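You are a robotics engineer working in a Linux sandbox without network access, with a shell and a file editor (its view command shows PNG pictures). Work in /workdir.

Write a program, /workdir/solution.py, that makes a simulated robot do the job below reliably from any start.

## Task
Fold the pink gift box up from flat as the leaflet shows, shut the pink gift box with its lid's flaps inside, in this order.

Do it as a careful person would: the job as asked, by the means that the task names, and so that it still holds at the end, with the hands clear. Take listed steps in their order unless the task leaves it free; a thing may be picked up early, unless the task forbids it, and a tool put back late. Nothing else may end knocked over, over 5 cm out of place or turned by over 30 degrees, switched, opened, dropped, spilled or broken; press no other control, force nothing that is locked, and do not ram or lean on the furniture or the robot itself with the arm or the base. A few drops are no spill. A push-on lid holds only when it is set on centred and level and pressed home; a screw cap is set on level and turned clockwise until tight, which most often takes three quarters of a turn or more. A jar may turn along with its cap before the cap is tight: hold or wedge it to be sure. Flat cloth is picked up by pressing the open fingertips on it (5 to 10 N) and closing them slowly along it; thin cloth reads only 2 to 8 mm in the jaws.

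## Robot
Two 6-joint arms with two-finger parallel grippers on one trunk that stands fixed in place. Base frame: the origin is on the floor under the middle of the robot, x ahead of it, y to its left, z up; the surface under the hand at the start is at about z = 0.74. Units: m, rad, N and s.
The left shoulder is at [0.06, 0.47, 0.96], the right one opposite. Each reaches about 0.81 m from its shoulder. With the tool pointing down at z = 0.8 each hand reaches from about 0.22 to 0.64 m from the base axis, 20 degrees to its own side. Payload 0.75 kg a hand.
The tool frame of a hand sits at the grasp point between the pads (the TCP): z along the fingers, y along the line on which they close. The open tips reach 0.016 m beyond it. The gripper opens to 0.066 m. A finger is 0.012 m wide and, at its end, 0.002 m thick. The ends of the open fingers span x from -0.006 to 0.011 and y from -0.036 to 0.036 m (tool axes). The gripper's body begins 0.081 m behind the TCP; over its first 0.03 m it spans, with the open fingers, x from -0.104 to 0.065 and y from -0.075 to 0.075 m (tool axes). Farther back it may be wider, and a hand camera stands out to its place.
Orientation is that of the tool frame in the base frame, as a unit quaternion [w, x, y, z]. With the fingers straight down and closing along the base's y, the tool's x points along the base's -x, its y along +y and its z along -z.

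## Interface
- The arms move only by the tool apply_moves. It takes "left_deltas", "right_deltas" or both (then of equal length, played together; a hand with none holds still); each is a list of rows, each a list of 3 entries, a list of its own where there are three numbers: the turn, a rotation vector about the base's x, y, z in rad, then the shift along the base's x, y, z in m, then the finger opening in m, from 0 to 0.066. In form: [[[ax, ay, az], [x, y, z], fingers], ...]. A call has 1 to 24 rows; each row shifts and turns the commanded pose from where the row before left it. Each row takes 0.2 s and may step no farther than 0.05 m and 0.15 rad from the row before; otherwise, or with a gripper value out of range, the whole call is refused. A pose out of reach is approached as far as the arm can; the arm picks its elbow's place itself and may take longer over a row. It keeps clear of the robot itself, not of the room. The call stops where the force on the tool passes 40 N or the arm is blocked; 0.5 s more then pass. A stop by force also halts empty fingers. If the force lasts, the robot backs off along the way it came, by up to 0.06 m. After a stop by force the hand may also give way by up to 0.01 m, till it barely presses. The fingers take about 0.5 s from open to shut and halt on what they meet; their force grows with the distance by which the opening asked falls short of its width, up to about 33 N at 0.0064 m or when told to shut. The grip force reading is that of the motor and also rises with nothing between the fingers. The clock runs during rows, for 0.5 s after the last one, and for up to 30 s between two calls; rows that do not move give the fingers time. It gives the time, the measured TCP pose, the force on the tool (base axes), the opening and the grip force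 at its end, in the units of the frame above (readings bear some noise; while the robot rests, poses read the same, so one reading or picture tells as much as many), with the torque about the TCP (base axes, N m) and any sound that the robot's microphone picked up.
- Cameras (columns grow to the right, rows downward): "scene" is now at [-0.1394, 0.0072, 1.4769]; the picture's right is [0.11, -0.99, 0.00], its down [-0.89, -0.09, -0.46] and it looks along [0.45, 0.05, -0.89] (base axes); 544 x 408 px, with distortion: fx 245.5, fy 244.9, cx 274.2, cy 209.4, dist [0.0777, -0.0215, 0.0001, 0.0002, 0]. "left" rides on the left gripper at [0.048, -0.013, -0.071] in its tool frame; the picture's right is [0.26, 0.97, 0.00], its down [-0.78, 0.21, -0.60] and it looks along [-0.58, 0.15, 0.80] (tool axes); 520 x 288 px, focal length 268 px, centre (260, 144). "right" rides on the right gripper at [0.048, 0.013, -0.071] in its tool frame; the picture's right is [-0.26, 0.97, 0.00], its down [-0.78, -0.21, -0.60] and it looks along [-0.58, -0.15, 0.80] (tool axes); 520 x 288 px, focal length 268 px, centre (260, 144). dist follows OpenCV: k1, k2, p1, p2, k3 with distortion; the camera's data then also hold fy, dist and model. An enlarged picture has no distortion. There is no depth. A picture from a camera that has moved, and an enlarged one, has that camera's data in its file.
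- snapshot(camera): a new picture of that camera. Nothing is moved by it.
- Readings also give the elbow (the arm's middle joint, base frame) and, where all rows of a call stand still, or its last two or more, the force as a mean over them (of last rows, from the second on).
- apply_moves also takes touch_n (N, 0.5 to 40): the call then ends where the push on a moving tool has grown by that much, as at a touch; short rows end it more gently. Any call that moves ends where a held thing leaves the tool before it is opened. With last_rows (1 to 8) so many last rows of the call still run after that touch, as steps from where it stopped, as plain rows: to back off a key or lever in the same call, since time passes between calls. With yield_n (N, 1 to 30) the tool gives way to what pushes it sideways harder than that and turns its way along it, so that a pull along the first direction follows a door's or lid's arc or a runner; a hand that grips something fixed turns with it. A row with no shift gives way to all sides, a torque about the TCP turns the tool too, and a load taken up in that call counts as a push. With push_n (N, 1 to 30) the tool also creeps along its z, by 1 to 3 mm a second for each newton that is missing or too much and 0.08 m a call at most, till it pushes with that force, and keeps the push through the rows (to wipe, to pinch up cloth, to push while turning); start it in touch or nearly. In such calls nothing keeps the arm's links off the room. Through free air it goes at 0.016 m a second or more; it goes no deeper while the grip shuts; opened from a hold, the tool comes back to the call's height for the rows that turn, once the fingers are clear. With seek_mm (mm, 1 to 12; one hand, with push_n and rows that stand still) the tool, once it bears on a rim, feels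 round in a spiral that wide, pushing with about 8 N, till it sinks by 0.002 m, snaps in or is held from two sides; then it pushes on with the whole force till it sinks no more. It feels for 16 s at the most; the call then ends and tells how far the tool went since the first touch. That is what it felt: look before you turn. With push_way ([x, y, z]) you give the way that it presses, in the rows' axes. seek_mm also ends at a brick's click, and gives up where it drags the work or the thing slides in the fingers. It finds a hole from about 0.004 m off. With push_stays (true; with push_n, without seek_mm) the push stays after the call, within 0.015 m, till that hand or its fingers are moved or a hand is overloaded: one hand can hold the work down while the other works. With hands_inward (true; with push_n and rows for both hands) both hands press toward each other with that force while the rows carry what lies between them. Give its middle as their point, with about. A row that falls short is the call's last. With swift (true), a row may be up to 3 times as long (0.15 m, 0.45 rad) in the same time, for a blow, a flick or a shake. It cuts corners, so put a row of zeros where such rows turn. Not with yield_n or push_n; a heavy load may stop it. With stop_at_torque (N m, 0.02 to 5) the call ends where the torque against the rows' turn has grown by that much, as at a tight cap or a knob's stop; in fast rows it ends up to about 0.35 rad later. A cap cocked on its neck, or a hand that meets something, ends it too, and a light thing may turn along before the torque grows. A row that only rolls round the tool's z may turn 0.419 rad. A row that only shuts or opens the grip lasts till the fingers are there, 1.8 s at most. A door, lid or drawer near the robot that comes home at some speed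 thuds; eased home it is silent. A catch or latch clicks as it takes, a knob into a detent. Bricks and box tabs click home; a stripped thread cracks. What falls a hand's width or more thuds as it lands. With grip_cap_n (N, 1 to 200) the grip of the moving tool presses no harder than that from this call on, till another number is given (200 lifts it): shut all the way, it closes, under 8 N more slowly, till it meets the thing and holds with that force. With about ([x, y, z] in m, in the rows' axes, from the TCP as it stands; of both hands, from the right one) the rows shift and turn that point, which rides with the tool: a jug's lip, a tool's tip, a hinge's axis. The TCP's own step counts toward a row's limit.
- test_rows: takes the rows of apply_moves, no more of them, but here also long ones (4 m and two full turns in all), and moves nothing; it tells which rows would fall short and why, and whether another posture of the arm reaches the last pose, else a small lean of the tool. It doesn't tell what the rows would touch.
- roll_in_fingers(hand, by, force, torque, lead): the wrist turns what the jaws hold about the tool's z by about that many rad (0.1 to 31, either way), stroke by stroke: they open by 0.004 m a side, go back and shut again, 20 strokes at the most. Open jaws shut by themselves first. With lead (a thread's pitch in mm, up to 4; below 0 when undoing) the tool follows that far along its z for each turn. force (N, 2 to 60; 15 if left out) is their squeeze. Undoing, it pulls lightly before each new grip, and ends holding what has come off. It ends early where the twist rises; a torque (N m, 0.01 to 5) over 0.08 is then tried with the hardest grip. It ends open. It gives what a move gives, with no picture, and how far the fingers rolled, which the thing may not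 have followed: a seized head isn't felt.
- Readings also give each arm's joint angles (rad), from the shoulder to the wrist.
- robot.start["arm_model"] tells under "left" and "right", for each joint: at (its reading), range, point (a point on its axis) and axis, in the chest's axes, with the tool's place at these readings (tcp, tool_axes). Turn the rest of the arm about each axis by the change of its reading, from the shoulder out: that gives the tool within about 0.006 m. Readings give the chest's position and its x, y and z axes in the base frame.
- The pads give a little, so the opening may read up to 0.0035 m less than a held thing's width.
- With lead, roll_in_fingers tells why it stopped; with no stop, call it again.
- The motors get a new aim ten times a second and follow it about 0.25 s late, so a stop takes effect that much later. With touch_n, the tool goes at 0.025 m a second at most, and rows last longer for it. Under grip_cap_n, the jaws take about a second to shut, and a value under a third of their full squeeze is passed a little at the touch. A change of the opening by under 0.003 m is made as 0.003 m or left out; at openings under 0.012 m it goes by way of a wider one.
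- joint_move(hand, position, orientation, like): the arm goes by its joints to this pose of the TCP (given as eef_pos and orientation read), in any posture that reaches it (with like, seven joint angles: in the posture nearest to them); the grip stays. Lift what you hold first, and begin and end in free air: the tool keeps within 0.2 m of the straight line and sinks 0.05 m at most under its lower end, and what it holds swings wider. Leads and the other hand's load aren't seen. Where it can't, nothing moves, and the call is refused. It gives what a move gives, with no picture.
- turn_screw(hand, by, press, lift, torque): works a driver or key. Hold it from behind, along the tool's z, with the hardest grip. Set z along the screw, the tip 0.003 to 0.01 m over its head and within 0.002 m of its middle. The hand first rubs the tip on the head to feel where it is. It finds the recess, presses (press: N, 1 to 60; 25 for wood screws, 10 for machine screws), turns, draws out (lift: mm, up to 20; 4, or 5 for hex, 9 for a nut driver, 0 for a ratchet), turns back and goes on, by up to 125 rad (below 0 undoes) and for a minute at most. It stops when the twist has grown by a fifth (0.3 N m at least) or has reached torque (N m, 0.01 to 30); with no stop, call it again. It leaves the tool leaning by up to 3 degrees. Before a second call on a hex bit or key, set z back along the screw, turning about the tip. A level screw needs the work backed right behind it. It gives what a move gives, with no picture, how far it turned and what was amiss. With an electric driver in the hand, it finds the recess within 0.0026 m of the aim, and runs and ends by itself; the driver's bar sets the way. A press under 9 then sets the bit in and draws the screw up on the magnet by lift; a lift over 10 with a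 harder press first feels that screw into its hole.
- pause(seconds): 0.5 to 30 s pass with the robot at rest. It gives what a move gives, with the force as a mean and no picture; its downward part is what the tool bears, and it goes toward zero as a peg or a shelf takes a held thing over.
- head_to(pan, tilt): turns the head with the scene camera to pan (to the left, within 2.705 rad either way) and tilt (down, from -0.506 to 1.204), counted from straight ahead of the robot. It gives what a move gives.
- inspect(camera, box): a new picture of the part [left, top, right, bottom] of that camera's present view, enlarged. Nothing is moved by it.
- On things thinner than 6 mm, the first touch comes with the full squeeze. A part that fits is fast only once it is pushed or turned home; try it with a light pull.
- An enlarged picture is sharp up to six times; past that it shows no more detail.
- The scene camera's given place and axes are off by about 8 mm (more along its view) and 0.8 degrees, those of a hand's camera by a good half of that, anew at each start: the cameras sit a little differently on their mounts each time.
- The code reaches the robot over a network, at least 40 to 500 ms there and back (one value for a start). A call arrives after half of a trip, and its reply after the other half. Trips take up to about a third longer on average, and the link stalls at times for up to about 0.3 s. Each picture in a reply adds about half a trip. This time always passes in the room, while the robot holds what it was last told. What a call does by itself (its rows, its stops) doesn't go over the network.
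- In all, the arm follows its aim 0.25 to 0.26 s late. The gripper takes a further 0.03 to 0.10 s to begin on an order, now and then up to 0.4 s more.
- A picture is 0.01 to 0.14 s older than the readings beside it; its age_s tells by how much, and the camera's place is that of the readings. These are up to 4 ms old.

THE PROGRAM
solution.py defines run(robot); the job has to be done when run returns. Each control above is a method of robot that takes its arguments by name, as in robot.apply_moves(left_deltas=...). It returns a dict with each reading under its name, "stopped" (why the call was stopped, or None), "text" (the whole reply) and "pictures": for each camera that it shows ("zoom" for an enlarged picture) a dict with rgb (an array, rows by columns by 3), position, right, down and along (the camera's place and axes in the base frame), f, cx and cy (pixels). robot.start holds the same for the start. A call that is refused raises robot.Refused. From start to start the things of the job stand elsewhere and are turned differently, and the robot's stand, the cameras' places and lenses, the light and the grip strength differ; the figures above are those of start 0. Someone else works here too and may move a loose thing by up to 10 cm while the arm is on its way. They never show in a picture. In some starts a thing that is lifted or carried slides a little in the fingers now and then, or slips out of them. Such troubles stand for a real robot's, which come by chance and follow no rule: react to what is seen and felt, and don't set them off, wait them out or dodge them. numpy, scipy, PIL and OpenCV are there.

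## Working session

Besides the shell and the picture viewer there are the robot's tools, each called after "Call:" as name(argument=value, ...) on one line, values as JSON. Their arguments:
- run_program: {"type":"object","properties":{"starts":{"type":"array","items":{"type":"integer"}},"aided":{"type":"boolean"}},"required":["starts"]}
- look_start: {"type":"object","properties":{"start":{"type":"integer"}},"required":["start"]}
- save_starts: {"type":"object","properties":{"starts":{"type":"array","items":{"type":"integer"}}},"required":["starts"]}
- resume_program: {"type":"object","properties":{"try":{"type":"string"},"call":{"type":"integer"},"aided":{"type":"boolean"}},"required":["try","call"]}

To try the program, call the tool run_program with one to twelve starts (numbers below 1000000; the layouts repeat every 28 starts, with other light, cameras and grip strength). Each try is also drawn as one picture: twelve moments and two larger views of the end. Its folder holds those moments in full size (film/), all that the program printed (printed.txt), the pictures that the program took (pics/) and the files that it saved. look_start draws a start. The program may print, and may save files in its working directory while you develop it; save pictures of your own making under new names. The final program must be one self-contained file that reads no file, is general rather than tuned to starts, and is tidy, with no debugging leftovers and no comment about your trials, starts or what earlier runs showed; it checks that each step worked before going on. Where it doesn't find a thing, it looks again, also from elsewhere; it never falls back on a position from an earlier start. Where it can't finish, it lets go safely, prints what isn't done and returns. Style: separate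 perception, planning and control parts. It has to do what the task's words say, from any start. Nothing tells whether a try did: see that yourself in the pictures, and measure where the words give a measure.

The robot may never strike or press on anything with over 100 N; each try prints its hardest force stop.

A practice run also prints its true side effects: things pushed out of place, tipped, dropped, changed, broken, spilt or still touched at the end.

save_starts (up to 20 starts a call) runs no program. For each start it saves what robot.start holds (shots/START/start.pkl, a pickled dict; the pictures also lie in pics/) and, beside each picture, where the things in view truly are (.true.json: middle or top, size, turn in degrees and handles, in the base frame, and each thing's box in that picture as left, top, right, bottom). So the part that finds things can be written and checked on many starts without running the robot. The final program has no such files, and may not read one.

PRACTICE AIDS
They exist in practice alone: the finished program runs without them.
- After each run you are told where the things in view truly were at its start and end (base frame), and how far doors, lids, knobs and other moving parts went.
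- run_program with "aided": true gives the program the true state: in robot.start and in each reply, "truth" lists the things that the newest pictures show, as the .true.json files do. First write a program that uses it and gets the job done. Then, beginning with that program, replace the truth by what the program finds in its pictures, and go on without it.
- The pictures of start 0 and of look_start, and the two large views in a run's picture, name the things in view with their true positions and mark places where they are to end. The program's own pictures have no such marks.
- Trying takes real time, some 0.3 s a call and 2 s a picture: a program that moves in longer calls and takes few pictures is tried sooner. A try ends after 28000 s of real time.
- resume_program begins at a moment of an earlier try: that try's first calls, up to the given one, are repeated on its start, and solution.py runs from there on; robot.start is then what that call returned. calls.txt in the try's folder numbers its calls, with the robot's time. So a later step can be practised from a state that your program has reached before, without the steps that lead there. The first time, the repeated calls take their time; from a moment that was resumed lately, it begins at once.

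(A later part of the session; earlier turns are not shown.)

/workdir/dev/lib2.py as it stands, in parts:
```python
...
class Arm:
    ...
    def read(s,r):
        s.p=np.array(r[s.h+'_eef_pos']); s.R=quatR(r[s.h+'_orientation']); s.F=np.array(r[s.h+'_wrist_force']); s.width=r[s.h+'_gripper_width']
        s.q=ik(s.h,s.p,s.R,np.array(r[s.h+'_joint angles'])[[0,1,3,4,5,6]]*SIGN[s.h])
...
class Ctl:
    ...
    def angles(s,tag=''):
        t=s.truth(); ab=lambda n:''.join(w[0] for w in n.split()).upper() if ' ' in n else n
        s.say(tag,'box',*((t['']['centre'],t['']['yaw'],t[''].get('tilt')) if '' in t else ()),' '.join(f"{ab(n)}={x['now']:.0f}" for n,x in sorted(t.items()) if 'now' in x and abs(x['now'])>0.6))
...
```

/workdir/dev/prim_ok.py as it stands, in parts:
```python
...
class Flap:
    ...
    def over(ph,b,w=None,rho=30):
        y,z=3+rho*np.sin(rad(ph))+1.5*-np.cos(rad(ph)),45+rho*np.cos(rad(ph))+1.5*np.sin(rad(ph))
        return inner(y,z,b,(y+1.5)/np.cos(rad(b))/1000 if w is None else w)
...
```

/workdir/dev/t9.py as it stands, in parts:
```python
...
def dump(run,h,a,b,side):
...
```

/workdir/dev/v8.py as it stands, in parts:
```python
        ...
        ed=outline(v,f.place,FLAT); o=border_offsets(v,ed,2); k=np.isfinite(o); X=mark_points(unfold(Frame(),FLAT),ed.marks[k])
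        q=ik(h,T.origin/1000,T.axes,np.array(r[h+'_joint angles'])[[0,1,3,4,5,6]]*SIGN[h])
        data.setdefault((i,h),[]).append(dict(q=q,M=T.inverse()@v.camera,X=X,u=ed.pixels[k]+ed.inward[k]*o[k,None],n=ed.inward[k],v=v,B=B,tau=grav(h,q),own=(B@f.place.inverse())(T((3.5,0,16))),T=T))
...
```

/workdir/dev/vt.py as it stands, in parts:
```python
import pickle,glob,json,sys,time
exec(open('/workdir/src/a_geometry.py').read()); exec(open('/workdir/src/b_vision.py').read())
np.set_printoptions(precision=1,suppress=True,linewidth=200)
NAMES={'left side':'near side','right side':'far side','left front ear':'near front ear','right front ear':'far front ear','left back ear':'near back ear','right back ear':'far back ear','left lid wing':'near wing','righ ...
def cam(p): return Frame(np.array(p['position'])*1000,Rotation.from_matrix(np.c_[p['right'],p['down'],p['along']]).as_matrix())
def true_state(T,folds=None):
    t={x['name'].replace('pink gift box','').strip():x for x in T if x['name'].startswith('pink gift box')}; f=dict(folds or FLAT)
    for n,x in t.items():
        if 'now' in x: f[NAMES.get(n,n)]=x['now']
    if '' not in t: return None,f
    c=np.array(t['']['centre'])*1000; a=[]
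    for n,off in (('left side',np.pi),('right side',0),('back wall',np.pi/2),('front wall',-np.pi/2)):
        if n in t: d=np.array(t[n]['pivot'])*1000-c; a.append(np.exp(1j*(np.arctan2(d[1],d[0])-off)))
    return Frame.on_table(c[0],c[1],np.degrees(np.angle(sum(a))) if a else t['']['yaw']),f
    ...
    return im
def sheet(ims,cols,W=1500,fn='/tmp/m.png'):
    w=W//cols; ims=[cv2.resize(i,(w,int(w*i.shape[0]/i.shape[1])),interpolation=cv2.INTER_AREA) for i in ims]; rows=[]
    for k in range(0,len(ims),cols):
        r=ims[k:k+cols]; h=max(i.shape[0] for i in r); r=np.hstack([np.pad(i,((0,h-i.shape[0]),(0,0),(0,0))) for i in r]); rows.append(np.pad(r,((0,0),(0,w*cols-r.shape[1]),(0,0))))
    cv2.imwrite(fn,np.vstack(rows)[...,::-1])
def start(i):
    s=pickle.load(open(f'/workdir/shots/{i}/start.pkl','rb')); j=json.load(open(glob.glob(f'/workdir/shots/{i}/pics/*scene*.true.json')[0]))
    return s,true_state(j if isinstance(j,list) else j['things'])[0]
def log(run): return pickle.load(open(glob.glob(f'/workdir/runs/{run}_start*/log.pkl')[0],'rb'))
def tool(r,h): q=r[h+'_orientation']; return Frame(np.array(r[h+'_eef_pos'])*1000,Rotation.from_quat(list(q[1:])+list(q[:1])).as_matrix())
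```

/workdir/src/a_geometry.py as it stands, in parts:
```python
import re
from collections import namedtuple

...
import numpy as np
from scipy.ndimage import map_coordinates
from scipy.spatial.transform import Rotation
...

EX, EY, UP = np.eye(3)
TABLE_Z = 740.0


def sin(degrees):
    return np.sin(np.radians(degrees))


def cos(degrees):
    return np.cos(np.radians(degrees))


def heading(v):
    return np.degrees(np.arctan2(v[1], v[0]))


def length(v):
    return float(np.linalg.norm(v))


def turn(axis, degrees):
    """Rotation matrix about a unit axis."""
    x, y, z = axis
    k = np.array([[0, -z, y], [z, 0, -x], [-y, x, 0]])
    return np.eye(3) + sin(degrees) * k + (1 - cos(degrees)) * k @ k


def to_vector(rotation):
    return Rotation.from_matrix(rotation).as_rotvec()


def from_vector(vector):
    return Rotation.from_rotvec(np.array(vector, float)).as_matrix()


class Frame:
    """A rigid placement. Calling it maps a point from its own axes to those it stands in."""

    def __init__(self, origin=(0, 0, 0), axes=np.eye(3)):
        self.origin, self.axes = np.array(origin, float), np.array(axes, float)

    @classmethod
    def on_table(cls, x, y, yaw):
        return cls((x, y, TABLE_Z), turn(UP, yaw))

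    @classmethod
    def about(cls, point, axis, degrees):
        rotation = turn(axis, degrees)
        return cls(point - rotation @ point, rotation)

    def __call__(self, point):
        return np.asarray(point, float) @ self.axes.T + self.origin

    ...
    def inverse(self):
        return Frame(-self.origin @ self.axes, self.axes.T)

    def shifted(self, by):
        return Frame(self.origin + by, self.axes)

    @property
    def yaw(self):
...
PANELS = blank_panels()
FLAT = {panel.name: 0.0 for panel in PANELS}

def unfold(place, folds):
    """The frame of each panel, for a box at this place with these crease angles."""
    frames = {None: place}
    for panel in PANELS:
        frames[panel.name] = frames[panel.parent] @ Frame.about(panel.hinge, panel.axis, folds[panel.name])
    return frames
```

View /workdir/runs/056_start0/film.png

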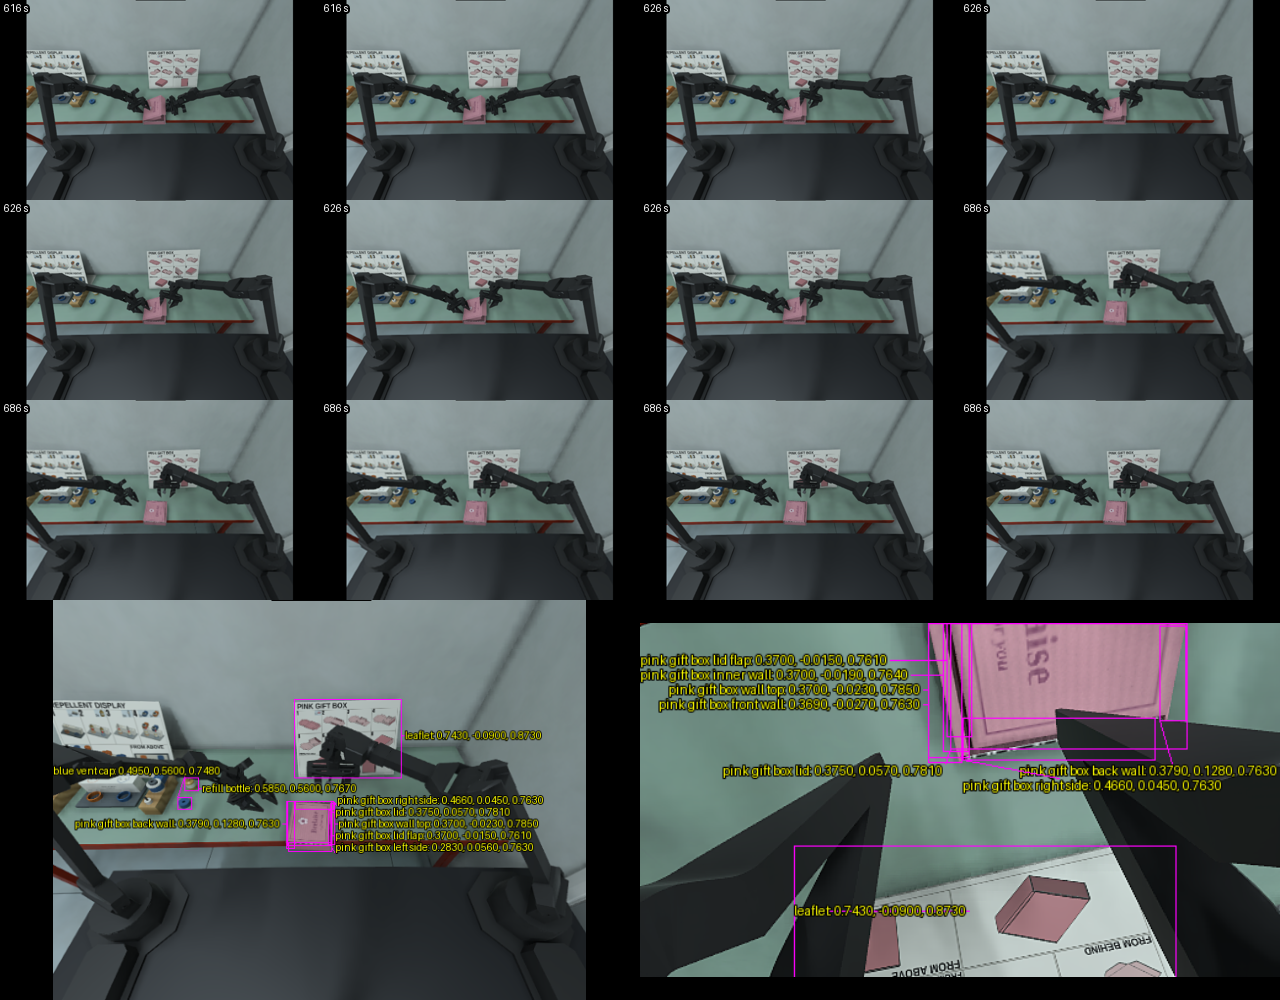

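```bash
cd /workdir && cp src/b_vision.py dev/b_vision_old.py && cp src/a_geometry.py dev/a_geometry_old.py && sed -i "s#/workdir/src/a_geometry.py#/workdir/dev/a_geometry_old.py#; s#/workdir/src/b_vision.py#/workdir/dev/b_vision_old.py#" dev/vt.py && python3 - <<'EOF'
s=open('src/a_geometry.py').read()
s=s.replace('''import re
from collections''','''"""Folds a flat mailer box up with two arms and shuts its lid.

Lengths are in mm, angles in degrees and forces in N. Where the lid lies to the robot's right, the
link to the robot mirrors everything, so that the rest of the program always has it on the left.
"""
import re
from collections''')
s=s.replace('''EX, EY, UP = np.eye(3)
TABLE_Z = 740.0
''','''EX, EY, UP = np.eye(3)
ZERO = np.zeros(3)
TABLE_Z = 740.0


class Mishap(Exception):
    """Something did not go as planned; the step under way has to start over."""
''')
s=s.replace("def __init__(self, origin=(0, 0, 0), axes=np.eye(3)):","def __init__(self, origin=ZERO, axes=np.eye(3)):")
s=s.replace('''    @classmethod
    def on_table(cls, x, y, yaw):
        return cls((x, y, TABLE_Z), turn(UP, yaw))
''','''    @classmethod
    def level(cls, origin, yaw):
        return cls(origin, turn(UP, yaw))
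''')
s=s.replace('''    return Rotation.from_matrix(rotation).as_rotvec()''','''    return np.degrees(Rotation.from_matrix(rotation).as_rotvec())''')
s=s.replace('''Rotation.from_rotvec(np.array(vector, float)).as_matrix()''','''Rotation.from_rotvec(np.radians(vector)).as_matrix()''')
s=s.replace('''    def shifted(self, by):
        return Frame(self.origin + by, self.axes)

''','')
s=s.replace('''def unfold(place, folds):
    """The frame of each panel, for a box at this place with these crease angles."""
    frames = {None: place}''','''def unfold(folds):
    """The frame of each panel in the box's axes, for these crease angles."""
    frames = {None: Frame()}''')
s+='''

# ======================================================================== the arms

LEFT, RIGHT = HANDS = 'left', 'right'
OTHER = {LEFT: RIGHT, RIGHT: LEFT}
SIDE = {LEFT: 1, RIGHT: -1}
SHOULDER = {hand: np.array([60, 470 * SIDE[hand], 960.0]) for hand in HANDS}
UPPER_ARM, FOREARM, WRIST_TO_TOOL = np.array([59.55, 0, 300]), 300.0, 199.8
JOINTS = ((UP, ZERO), (EY, UPPER_ARM), (EY, UP * FOREARM), (UP, ZERO), (EY, ZERO), (UP, UP * WRIST_TO_TOOL))
LOWEST = np.array([-174, -103, 15, -171, -103, -171])
HIGHEST = np.array([174, 69, 177, 171, 124, 171])
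TIP = np.array([3.5, 0, 16])  # the middle of the fingertips, in the tool's axes
TIP_HALF_WIDTH, OPEN = 4.9, 66.0


def arm_frames(hand, joints):
    """A frame at each joint, from the shoulder out, and last that of the tool."""
    frames = [Frame(SHOULDER[hand])]
    for (axis, link), angle in zip(JOINTS, joints):
        rotation = turn(axis, angle)
        frames.append(frames[-1] @ Frame(rotation @ link, rotation))
    return frames


def tool_frame(hand, joints):
    return arm_frames(hand, joints)[-1]


def joints_for(hand, tool, near=None):
    """The joint angles for a tool frame: nearest to those given, else in the usual posture."""
    wrist = tool(-UP * WRIST_TO_TOOL) - SHOULDER[hand]
    upper, crook = length(UPPER_ARM), heading(UPPER_ARM[[2, 0]])
    cosine = (wrist @ wrist - upper ** 2 - FOREARM ** 2) / (2 * upper * FOREARM)
    elbow = np.degrees(np.arccos(np.clip(cosine, -1, 1)))
    pitch = heading((wrist[2], length(wrist[:2]))) - heading((upper + FOREARM * cos(elbow), FOREARM * sin(elbow)))
    rest = (turn(UP, heading(wrist)) @ turn(EY, pitch + elbow)).T @ tool.axes
    joints = np.array([heading(wrist), pitch - crook, elbow + crook, heading(rest[:, 2]),
                       heading((rest[2, 2], length(rest[:2, 2]))), heading((-rest[2, 0], rest[2, 1]))])
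    if near is None:
        return joints
    flipped = joints * [1, 1, 1, 1, -1, 1] + [0, 0, 0, 180, 0, 180]
    return near + min(((option - near + 180) % 360 - 180 for option in (joints, flipped)), key=length)
'''
open('src/a_geometry.py','w').write(s)
EOF
cat > src/b_vision.py <<'EOF'


# ======================================================================== perception

Picture = namedtuple('Picture', 'rgb focal centre camera')
Outline = namedtuple('Outline', 'marks pixels inward weight')
Sighting = namedtuple('Sighting', 'place folds matched share')

MARKS = np.vstack([panel.marks for panel in PANELS])
MARK_WAYS = np.vstack([panel.ways for panel in PANELS])
MARK_PANEL = np.concatenate([[k] * len(panel.marks) for k, panel in enumerate(PANELS)])


def disc(radius):
    return cv2.getStructuringElement(cv2.MORPH_ELLIPSE, (2 * radius + 1, 2 * radius + 1))


def sample(image, pixels, order=1):
    return map_coordinates(image, [pixels[..., 1], pixels[..., 0]], order=order, mode='nearest')


def largest_patch(mask):
    """The pixels of the largest connected patch of a mask."""
    count, labels, stats, _ = cv2.connectedComponentsWithStats(mask.astype(np.uint8))
    if count < 2:
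        raise Mishap('a picture does not show what it should')
    return np.argwhere(labels == 1 + stats[1:, cv2.CC_STAT_AREA].argmax())[:, ::-1]


def project(picture, points, camera=None):
    seen = (camera or picture.camera).inverse()(points)
    return picture.centre + picture.focal * seen[..., :2] / np.maximum(seen[..., 2:], 1)


class View:
    """A picture, sorted into pink card, the table's red rim and the robot's dark body."""

    def __init__(self, picture):
        rgb, self.focal, self.centre, self.camera = picture
        rgb = cv2.GaussianBlur(rgb.astype(np.float32), (0, 0), 0.7)
        self.grey = rgb.mean(2)
        red, blue = ((rgb[..., k] - rgb[..., 1]) / (self.grey + 10) for k in (0, 2))
        self.rim = (red > 0.5) & (blue < 0.02)
        off_rim = cv2.dilate(self.rim.astype(np.uint8), disc(2)) == 0
        sure = (red > 0.17) & off_rim & (self.grey > 60)
        level = np.percentile(red[sure], 30) if sure.sum() > 300 else 0.27
        self.card = np.clip((red - level) / 0.26 + 1.04, 0, 1) * off_rim
        dark = (self.grey < 0.5 * np.percentile(self.grey, 85)) & (self.card < 0.7) & (red > level - 0.42)
        body = cv2.morphologyEx((dark & off_rim).astype(np.uint8), cv2.MORPH_OPEN, disc(4))
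        hidden = cv2.dilate(cv2.morphologyEx(body, cv2.MORPH_CLOSE, disc(5)), disc(4))
        hidden[[0, 1, -2, -1]] = hidden[:, [0, 1, -2, -1]] = 1
        self.hidden = hidden.astype(np.float32)

    def rays(self, pixels):
        flat = (pixels - self.centre) / self.focal
        return np.c_[flat, np.ones(len(flat))] @ self.camera.axes.T

    def on_level(self, pixels, z):
        rays = self.rays(pixels)
        return self.camera.origin + rays * ((z - self.camera.origin[2]) / rays[:, 2:])


class Shape:
    """The modelled box with given crease angles, in its own axes."""

    def __init__(self, folds):
        self.frames = unfold(folds)
        axes = np.array([self.frames[panel.name].axes for panel in PANELS])[MARK_PANEL]
        origins = np.array([self.frames[panel.name].origin for panel in PANELS])[MARK_PANEL]
        self.points = np.einsum('nij,nj->ni', axes, MARKS) + origins
        self.ways = np.einsum('nij,nj->ni', axes, MARK_WAYS)

    def cast(self, eye, rays):
        """For each ray: whether it first meets a pink face (cut edges are grey), and how far off."""
        depth, pink = np.full(len(rays), np.inf), np.zeros(len(rays), bool)
        for panel in PANELS:
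            frame = self.frames[panel.name]
            planes = panel.planes @ frame.axes.T
            rate = planes @ rays.T + 1e-12
            reach = (panel.offsets - planes @ (eye - frame.origin))[:, None] / rate
            entries = np.where(rate < 0, reach, -np.inf)
            entry = entries.max(0)
            hit = (entry < np.where(rate > 0, reach, np.inf).min(0)) & (entry > 0) & (entry < depth)
            depth[hit], pink[hit] = entry[hit], panel.pink[entries[:, hit].argmax(0)]
        return pink, depth

    def outline(self, view, place, with_hidden=False):
        """The borders of pink that the view should show of the box at this place."""
        points = place(self.points)
        pixels, depth = project(view, points), view.camera.inverse()(points)[:, 2]
        marks = np.flatnonzero((depth > 30) & (with_hidden | (sample(view.hidden, pixels) < 0.5)))
        pixels = pixels[marks]
        along = project(view, place(self.points + self.ways)[marks]) - pixels
        scale = np.linalg.norm(along, axis=1) + 1e-9
        across = along[:, ::-1] * [-1, 1] / scale[:, None]
        rays = view.rays(np.vstack([pixels + 1.2 * across, pixels - 1.2 * across])) @ place.axes
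        pink, far = (v.reshape(2, -1) for v in self.cast(place.inverse()(view.camera.origin), rays))
        keep = (pink[0] != pink[1]) & (far.min(0) > depth[marks] - 6)
        inward = across * np.where(pink[0], 1, -1)[:, None]
        return Outline(marks[keep], pixels[keep], inward[keep], np.minimum(scale * 5 / 6, 1.5)[keep])


def border_offsets(view, edge, reach):
    """How far inward of each modelled border the nearest seen one lies (inf where none does)."""
    steps = np.arange(-reach - 2, reach + 3)
    probes = edge.pixels[:, None] + steps[:, None] * edge.inward[:, None]
    card = sample(view.card, probes)
    before, after = card[:, :-1], card[:, 1:]
    crossing = (before < 0.6) & (after >= 0.6) & (sample(view.hidden, probes)[:, 1:] < 0.5)
    where = np.where(crossing, steps[:-1] + (0.6 - before) / np.maximum(after - before, 1e-6), np.inf)
    nearest = where[np.arange(len(where)), np.abs(where).argmin(1)]
    return np.where(np.abs(nearest) <= reach, nearest, np.inf)


def seen_borders(view, place, shape, reach):
    """The modelled borders that have a seen one within reach, moved onto it."""
    edge = shape.outline(view, place)
    offsets = border_offsets(view, edge, reach)
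    found = np.isfinite(offsets)
    marks, pixels, inward, weight = (column[found] for column in edge)
    return Outline(marks, pixels + inward * offsets[found, None], inward, weight)


def agreement(views, places, folds):
    """Borders that the pictures bear out, less those that they lack."""
    shape, total = Shape(folds), 0.0
    for view, place in zip(views, places):
        edge = shape.outline(view, place)
        total += edge.weight @ (np.exp(-(border_offsets(view, edge, 6) / 3.5) ** 2) - 0.4)
    return total


def sighting(views, places, folds):
    """The state of the box, with how much of its outline the views bear out."""
    shape, matched, expected = Shape(folds), 0.0, 1.0
    for view, place in zip(views, places):
        edge = shape.outline(view, place)
        matched += edge.weight[np.isfinite(border_offsets(view, edge, 2))].sum()
        expected += edge.weight.sum()
    return Sighting(places[0], folds, matched, matched / expected)


def settle(views, borders, model, x, reach):
    """One robust least-squares step of a model toward seen borders.

    The model maps x, whose entries count in expected errors, to the box's place as each view has
    it and to the crease angles.
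    """
    def misses(at):
        places, folds = model(at)
        points = Shape(folds).points
        return np.concatenate([((project(view, place(points[seen.marks])) - seen.pixels) * seen.inward).sum(1)
                               for view, place, seen in zip(views, places, borders)])

    unit, miss = np.eye(len(x)), misses(x)
    slope = np.array([(misses(x + 1e-3 * way) - miss) * 1e3 for way in unit]).T
    step, soft = np.zeros(len(x)), float(reach)
    for _ in range(6):
        weight = np.concatenate([seen.weight for seen in borders]) / (1 + ((miss + slope @ step) / soft) ** 2) ** 2 / 6
        step = -np.linalg.solve(slope.T * weight @ slope + unit, slope.T @ (weight * miss) + x)
        soft = max(soft / 1.6, reach / 4, 1.2)
    return x + step


def align(views, model, count, reaches):
    """Fit a model (see settle) to the views, pairing borders over ever shorter reaches."""
    x = np.zeros(count)
    for reach in reaches:
        places, folds = model(x)
        shape = Shape(folds)
        x = settle(views, [seen_borders(view, place, shape, reach) for view, place in zip(views, places)],
                   model, x, reach)
    return model(x)


def nudge(x, shift, swing):
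    return Frame(x[:3] * shift, from_vector(x[3:6] * swing))


def refine(views, place, folds, doubt, reaches=(8, 5, 3, 3)):
    """Fit the box's place on the table and its creases, each as far as it is in doubt.

    The first view's camera is trusted; the others may be turned a little.
    """
    def model(x):
        moved = place @ Frame.level((x[0] * 8, x[1] * 8, 0), x[2] * 3)
        bent = {name: folds[name] + doubt[name] * dx for name, dx in zip(doubt, x[3:])}
        turns = x[3 + len(doubt):].reshape(-1, 3)
        return [moved] + [view.camera @ Frame(ZERO, from_vector(0.4 * dx)) @ view.camera.inverse() @ moved
                          for view, dx in zip(views[1:], turns)], {**folds, **bent}

    return align(views, model, len(doubt) + 3 * len(views), reaches)


def search(view, place, folds, span, swing, grain):
    """The place on a grid round the given one where the box's outline fits the view best."""
    shape, pixel = Shape(folds), length(view.camera.origin - place.origin) / view.focal
    edge = shape.outline(view, place, with_hidden=True)
    points, probe = shape.points[edge.marks[::2]], edge.inward[::2] * 0.6 * grain / pixel
    card = cv2.GaussianBlur(view.card, (0, 0), 0.5 * grain / pixel)
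    steps = np.arange(-span, span + 1, grain)
    shifts = np.array([(x, y, 0) for x in steps for y in steps])
    best = []
    for yaw in np.arange(-swing, swing + 0.1, grain / 3):
        turned = place @ Frame.about(EY * 60, UP, yaw)
        pixels = project(view, turned(points) + shifts[:, None])
        contrast = sample(card, pixels + probe, 0) - sample(card, pixels - probe, 0)
        scores = (contrast * (1 - sample(view.hidden, pixels, 0))).sum(1)
        best.append((scores.max(), Frame(turned.origin + shifts[scores.argmax()], turned.axes)))
    return max(best, key=lambda option: option[0])[1]


def locate(view, place, folds, anywhere=False):
    """Find a box of known shape in one view, close to a place or anywhere round it."""
    if anywhere:
        place = search(view, place, folds, 144, 48, 12)
    return sighting([view], *refine([view], search(view, place, folds, 21, 6, 3), folds, {}))


def find_blank(view):
    """The flat blank, whichever way round it lies."""
    patch = largest_patch(cv2.morphologyEx((view.card > 0.6).astype(np.uint8), cv2.MORPH_CLOSE, disc(1)))
    middle = view.on_level(patch, TABLE_Z).mean(0)
    guesses = [Frame.level(middle, yaw) @ Frame(-EY * 50) for yaw in (0, 90, 180, 270)]
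    return max((locate(view, guess, FLAT, anywhere=True) for guess in guesses), key=lambda seen: seen.matched)


def read_creases(views, place, folds, doubtful):
    """Fit place and creases to several views; the doubtful creases are sought over their whole range."""
    doubt = {name: 2.5 for name in folds if name != 'base' and 'tab' not in name}
    places, _ = refine(views, place, folds, {})
    for name in 2 * list(doubtful):
        folds = max([folds] + [{**folds, name: angle} for angle in np.arange(-4.0, 125, 4)],
                    key=lambda option: agreement(views, places, option))
    return sighting(views, *refine(views, places[0], folds, {**doubt, **dict.fromkeys(doubtful, 5)}))


def table_edge(view, z):
    """How far ahead of the robot the table begins, from the upper border of its red rim."""
    rim = cv2.morphologyEx(view.rim.astype(np.uint8), cv2.MORPH_OPEN, np.ones((3, 9), np.uint8))
    columns = np.flatnonzero(rim.any(0))
    if len(columns) < 40:
        raise Mishap("the table's edge is not in sight")
    return float(np.median(view.on_level(np.c_[columns, rim.argmax(0)[columns] - 0.5], z)[:, 0]))


def fingertip_corners(view, hand):
    """The four corners of the open fingertips, in a picture of that hand's own camera."""
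    zoom, width = 3, view.grey.shape[1]
    grey = cv2.resize(view.grey, None, fx=zoom, fy=zoom, interpolation=cv2.INTER_CUBIC)[:, ::SIDE[hand]]
    corners = []
    for (left, right, top, bottom), ways in (((110, 225, 20, 135), ((1, -1), (1, 0.3))),
                                             ((300, 410, 65, 175), ((0, -1), (-1, -0.1)))):
        part = grey[zoom * top:zoom * bottom, zoom * left:zoom * right]
        dark = part < 0.55 * np.percentile(part, 10) + 0.45 * np.percentile(part, 65)
        finger = largest_patch(cv2.morphologyEx(dark.astype(np.uint8), cv2.MORPH_OPEN, disc(2)))
        corners += [(finger[np.argsort(finger @ way)[-5:]].mean(0) - 1) / zoom + (left, top) for way in ways]
    return np.array(corners) if hand == LEFT else np.array(corners) * [-1, 1] + [width - 1, 0]


def camera_shift(hand, views, tool):
    """How far a hand's camera truly sits from its stated place, in its own axes.

    tool: the tool frame when the first of the views was taken.
    """
    seen = np.median([fingertip_corners(view, hand) for view in views], axis=0)
    corners = tool([(x, side * SIDE[hand] * y, TIP[2]) for side in (-1, 1)
                    for x, y in ((TIP[0] + TIP_HALF_WIDTH, OPEN / 2 + 0.4), (TIP[0] - TIP_HALF_WIDTH, OPEN / 2))])

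    def misses(shift):
        return np.r_[(project(views[0], corners, views[0].camera @ Frame(shift)) - seen).ravel(), shift / 6]

    return Frame(least_squares(misses, ZERO, loss='soft_l1').x)


Calibration = namedtuple('Calibration', 'place offsets mounts head share')
JOINT_DOUBT = np.array([1, 1, 1, 2.5, 2.5, 2.5])


def calibrate(scene, shots, place):
    """Fit the joints' offsets and the cameras' mounts to views of the flat blank.

    shots: for each hand, a list of its camera's view and the joint angles read with it.
    """
    shape, views, borders, shifts = Shape(FLAT), [scene], [], {}
    for hand in HANDS:
        shifts[hand] = camera_shift(hand, [view for view, _ in shots[hand]], tool_frame(hand, shots[hand][0][1]))
        views += [view for view, _ in shots[hand]]
    for view in views:
        pivot = Frame(view.camera(UP * 120))
        (own,), _ = align([view], lambda x: ([pivot @ nudge(x, 10, 3) @ pivot.inverse() @ place], FLAT),
                          6, (3, 3) if view is scene else (45, 35, 25, 18, 12, 8, 5, 3, 3))
        borders.append(seen_borders(view, own, shape, 2))

    def state(x):
        return Calibration(place @ Frame.level(x[:3] * (20, 20, 1), x[3] * 2),
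                           dict(zip(HANDS, x[4:16].reshape(2, 6) * JOINT_DOUBT)),
                           {hand: shifts[hand] @ nudge(dx, 0.5, 0.5) for hand, dx in zip(HANDS, x[16:28].reshape(2, 6))},
                           nudge(x[28:], 10, 1), None)

    def model(x):
        true = state(x)
        cameras = [scene.camera @ true.head] + [
            hand_camera(hand, view.camera, joints, true.offsets[hand], true.mounts[hand])
            for hand in HANDS for view, joints in shots[hand]]
        return [view.camera @ camera.inverse() @ true.place for view, camera in zip(views, cameras)], FLAT

    x = np.zeros(34)
    for reach in (60, 20, 8, 4):
        x = settle(views, borders, model, x, reach)
    return state(x)._replace(share=sighting(views, *model(x)).share)


def hand_camera(hand, stated, joints, offsets, mount):
    """Where a hand's camera truly is, given where the joints' readings put it."""
    return tool_frame(hand, joints + offsets) @ tool_frame(hand, joints).inverse() @ stated @ mount
EOF
sed -i 's/^from scipy.ndimage import map_coordinates/from scipy.ndimage import map_coordinates\nfrom scipy.optimize import least_squares/' src/a_geometry.py
cat > dev/w.py <<'EOF'
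import pickle,glob,json,sys,time
for f in sorted(glob.glob('/workdir/src/*.py')): exec(compile(open(f).read(),f,'exec'))
np.set_printoptions(precision=1,suppress=True,linewidth=200)
NAMES={'left side':'near side','right side':'far side','left front ear':'near front ear','right front ear':'far front ear','left back ear':'near back ear','right back ear':'far back ear','left lid wing':'near wing','right lid wing':'far wing','lid flap':'flap'}
def pic(p): return Picture(p['rgb'],p['f'],np.array([p['cx'],p['cy']])-0.5,Frame(np.array(p['position'])*1000,Rotation.from_matrix(np.c_[p['right'],p['down'],p['along']]).as_matrix()))
def true_state(T,folds=None):
    t={x['name'].replace('pink gift box','').strip():x for x in T if x['name'].startswith('pink gift box')}; f=dict(folds or FLAT)
    for n,x in t.items():
        if 'now' in x: f[NAMES.get(n,n)]=x['now']
    if '' not in t: return None,f
    c=np.array(t['']['centre'])*1000; a=[]
    for n,off in (('left side',np.pi),('right side',0),('back wall',np.pi/2),('front wall',-np.pi/2)):
        if n in t: d=np.array(t[n]['pivot'])*1000-c; a.append(np.exp(1j*(np.arctan2(d[1],d[0])-off)))
    return Frame.level((c[0],c[1],740),np.degrees(np.angle(sum(a))) if a else t['']['yaw']),f
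def draw(p,v,place,folds,k=2):
    im=cv2.resize(np.ascontiguousarray(p.rgb),None,fx=k,fy=k,interpolation=cv2.INTER_CUBIC); m=cv2.resize(v.hidden,None,fx=k,fy=k)>0.5; im[m]=im[m]//2+np.array([0,0,60],np.uint8)
    e=Shape(folds).outline(v,place); o=border_offsets(v,e,3)
    for px,d in zip(e.pixels,o): cv2.circle(im,tuple(int(round(x)) for x in ((px+0.5)*k-0.5)*16),int(0.9*k*16),(0,255,0) if abs(d)<1 else (255,255,0) if abs(d)<2 else (255,0,0),-1,cv2.LINE_AA,4)
    return im
def sheet(ims,cols,W=1500,fn='/tmp/m.png'):
    w=W//cols; ims=[cv2.resize(i,(w,int(w*i.shape[0]/i.shape[1])),interpolation=cv2.INTER_AREA) for i in ims]; rows=[]
    for k in range(0,len(ims),cols):
        r=ims[k:k+cols]; h=max(i.shape[0] for i in r); r=np.hstack([np.pad(i,((0,h-i.shape[0]),(0,0),(0,0))) for i in r]); rows.append(np.pad(r,((0,0),(0,w*cols-r.shape[1]),(0,0))))
    cv2.imwrite(fn,np.vstack(rows)[...,::-1])
def start(i):
    s=pickle.load(open(f'/workdir/shots/{i}/start.pkl','rb')); j=json.load(open(glob.glob(f'/workdir/shots/{i}/pics/*scene*.true.json')[0]))
    return s,true_state(j if isinstance(j,list) else j['things'])[0]
def log(run,st='*'): return pickle.load(open(glob.glob(f'/workdir/runs/{run:03d}_start{st}/log.pkl')[0],'rb'))
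def rtool(r,h): q=r[h+'_orientation']; return Frame(np.array(r[h+'_eef_pos'])*1000,Rotation.from_quat(list(q[1:])+list(q[:1])).as_matrix())
def rjoints(r,h): return joints_for(h,rtool(r,h),np.degrees(r[h+'_joint angles'])[[0,1,3,4,5,6]]*([-1,1,1,-1,1,-1] if h==LEFT else 1))
def fmt(p): return '(%.1f %.1f %.1f %.1f)'%(*p.origin,p.yaw)
EOF
cat > dev/w1.py <<'EOF'
exec(open('/workdir/dev/w.py').read())
print([(i,start(i)[0]['chest position'],round(length(rjoints(start(i)[0],'left')-np.degrees(start(i)[0]['left_joint angles'])[[0,1,3,4,5,6]]*[-1,1,1,-1,1,-1]),1)) for i in range(0,20,3)])
out={}
for i in (0,1,5):
    L=log(57,i); B=start(i)[1]; scene=View(pic([e for e in L if e.get('tag')=='zall'][0]['pic'])); t=time.time(); s=find_blank(scene); t1=time.time()-t
    shots={h:[] for h in HANDS}
    for e in L:
        if e.get('tag') not in ('l','r'): continue
        h='left' if e['tag']=='l' else 'right'; r=[x for x in L if x['n']<e['n'] and 'left_eef_pos' in x['r']][-1]['r']
        if r[h+'_gripper_width']>0.06: shots[h].append((View(pic(e['pic'])),rjoints(r,h)))
    print(i,'true',fmt(B),'scene',fmt(s.place),'%.0f %.2f'%s[2:],'t %.1f'%t1,[len(v) for v in shots.values()])
    for sel in (slice(None),slice(0,None,2),slice(1,None,2)):
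        t=time.time(); c=calibrate(scene,{h:v[sel] for h,v in shots.items()},s.place); out.setdefault(i,c)
        print('  ',fmt(c.place),*c.offsets.values(),c.mounts[LEFT].origin,c.head.origin,to_vector(c.head.axes),'%.2f t %.1f'%(c.share,time.time()-t))
    scene.camera=scene.camera@c.head; print('   edge',table_edge(scene,740))
pickle.dump({i:(c.offsets,{h:(m.origin,m.axes) for h,m in c.mounts.items()},(c.head.origin,c.head.axes),(c.place.origin,c.place.axes)) for i,c in out.items()},open('/workdir/dev/cal.pkl','wb'))
EOF
python3 dev/w1.py
```

```text
[(0, [-0.0001, 0.0001, 0.96], 0.1), (3, [0.0002, -0.0001, 0.9599], 0.1), (6, [0.0002, -0.0001, 0.9598], 0.3), (9, [0.0001, -0.0, 0.9599], 0.1), (12, [0.0001, 0.0001, 0.9601], 0.1), (15, [0.0001, 0.0, 0.9601], 0.1), (18, [0.0, -0.0, 0.96], 0.2)]
0 true (471.0 2.0 740.0 -1.4) scene (462.0 -11.9 740.0 -0.8) 143 0.39 t 3.8 [16, 16]
   (469.3 -3.0 739.5 -1.9) [-1.8 -0.2  0.4  3.2 -1.6 -2.2] [-0.2 -0.1  0.3 -1.6  2.  -0.8] [-2.  -0.3  4.7] [-7.9  2.8 -5.7] [ 0.6 -0.2  1. ] 0.80 t 5.0
   (470.3 -1.8 739.2 -1.7) [-1.7 -0.2  0.5  3.2 -1.7 -2.3] [ 0.5  1.7  0.  -2.7  0.7  1.2] [-1.9 -0.5  4.5] [-7.   2.3 -4.9] [ 0.6 -0.3  0.8] 0.63 t 3.4
   (469.2 -3.0 740.4 -1.9) [-1.8  0.   0.2  3.2 -1.4 -1.9] [-0.2 -0.2  0.4 -1.6  2.  -0.7] [-1.9  0.8  2.7] [-8.   2.4 -6.5] [ 0.6 -0.2  1. ] 0.79 t 3.5
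   edge 318.12140541294684
1 true (488.0 -23.0 740.0 10.9) scene (480.9 -6.1 740.0 12.1) 312 0.84 t 5.3 [16, 16]
   (486.2 -19.7 740.0 11.6) [ 1.1 -0.1  0.3 -1.3  2.3 -0.6] [ 0.6 -0.3  0.4 -0.7 -0.8 -3.1] [-0.4 -3.9 -4.7] [4.  7.8 3.9] [0.7 0.5 0.4] 0.83 t 5.0
   (486.4 -20.3 740.4 11.5) [ 1.  -0.1  0.2 -1.2  2.3 -0.6] [ 0.6 -0.3  0.5 -0.7 -0.8 -3.1] [-0.4 -4.3 -4.3] [4.2 7.4 3.7] [0.8 0.6 0.4] 0.84 t 2.1
   (485.5 -18.4 740.6 11.6) [ 1.   0.5 -0.1 -1.2  2.6 -0.5] [ 0.8 -0.3  0.4 -0.6 -0.7 -3. ] [-1.2 -3.6 -8.3] [3.  7.9 3. ] [0.7 0.5 0.4] 0.79 t 2.7
   edge 316.4194725422595
5 true (480.0 -45.0 740.0 -2.4) scene (482.9 -53.7 740.0 -2.5) 300 0.82 t 6.9 [16, 16]
   (487.6 -53.1 739.7 -3.0) [ 0.1  0.  -0.  -2.1 -3.8  0.2] [-0.3 -0.2  0.4 -1.9 -1.  -3.7] [  3.1   1.3 -10.3] [-0.6 -2.3 -0.3] [0.1 0.  0.4] 0.90 t 6.6
   (487.3 -54.5 740.2 -3.0) [ 0.  -0.  -0.1 -2.1 -3.8 -0. ] [-0.2 -0.   0.5 -2.  -1.1 -3.2] [ 3.   1.3 -9.7] [ 0.3 -2.3 -0.9] [0.1 0.  0.5] 0.86 t 2.3
   (487.3 -51.7 739.9 -3.0) [ 0.2 -0.2  0.3 -2.1 -3.8  0.2] [-0.1 -0.1  0.3 -1.9 -0.9 -3.4] [  3.3   1.5 -10.5] [-1.8 -2.1 -0.7] [ 0.1 -0.   0.4] 0.88 t 2.8
   edge 327.5611139721087
```

```bash
cd /workdir && cat > dev/w2.py <<'EOF'
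exec(open('/workdir/dev/w.py').read())
i=0; L=log(57,i); B=start(i)[1]; p=pic([e for e in L if e.get('tag')=='zall'][0]['pic']); scene=View(p); s=find_blank(scene)
ims=[draw(p,scene,s.place,FLAT),cv2.cvtColor((scene.card*255).astype(np.uint8),cv2.COLOR_GRAY2RGB)]
sh=[]
for e in L:
    if e.get('tag') not in ('l','r'): continue
    view=View(pic(e['pic'])); pivot = Frame(view.camera(UP * 120)); place=s.place
    (own,), _ = align([view], lambda x: ([pivot @ nudge(x, 10, 3) @ pivot.inverse() @ place], FLAT),6,(45, 35, 25, 18, 12, 8, 5, 3, 3))
    sh.append('%s%.2f'%(e['tag'],sighting([view],[own],FLAT).share))
print(*sh)
sheet(ims,2,1400)
EOF
python3 dev/w2.py
```

```text
l0.85 l0.85 l0.98 l0.82 l0.83 l0.85 l0.91 l0.81 l0.83 l0.25 l0.28 l0.79 l0.48 l0.67 l0.89 l0.81 l0.74 l0.62 r0.81 r0.79 r0.74 r0.93 r0.75 r0.58 r0.75 r0.80 r0.73 r0.77 r0.60 r0.62 r0.73 r0.62 r0.68 r0.84 r0.79 r0.87
```

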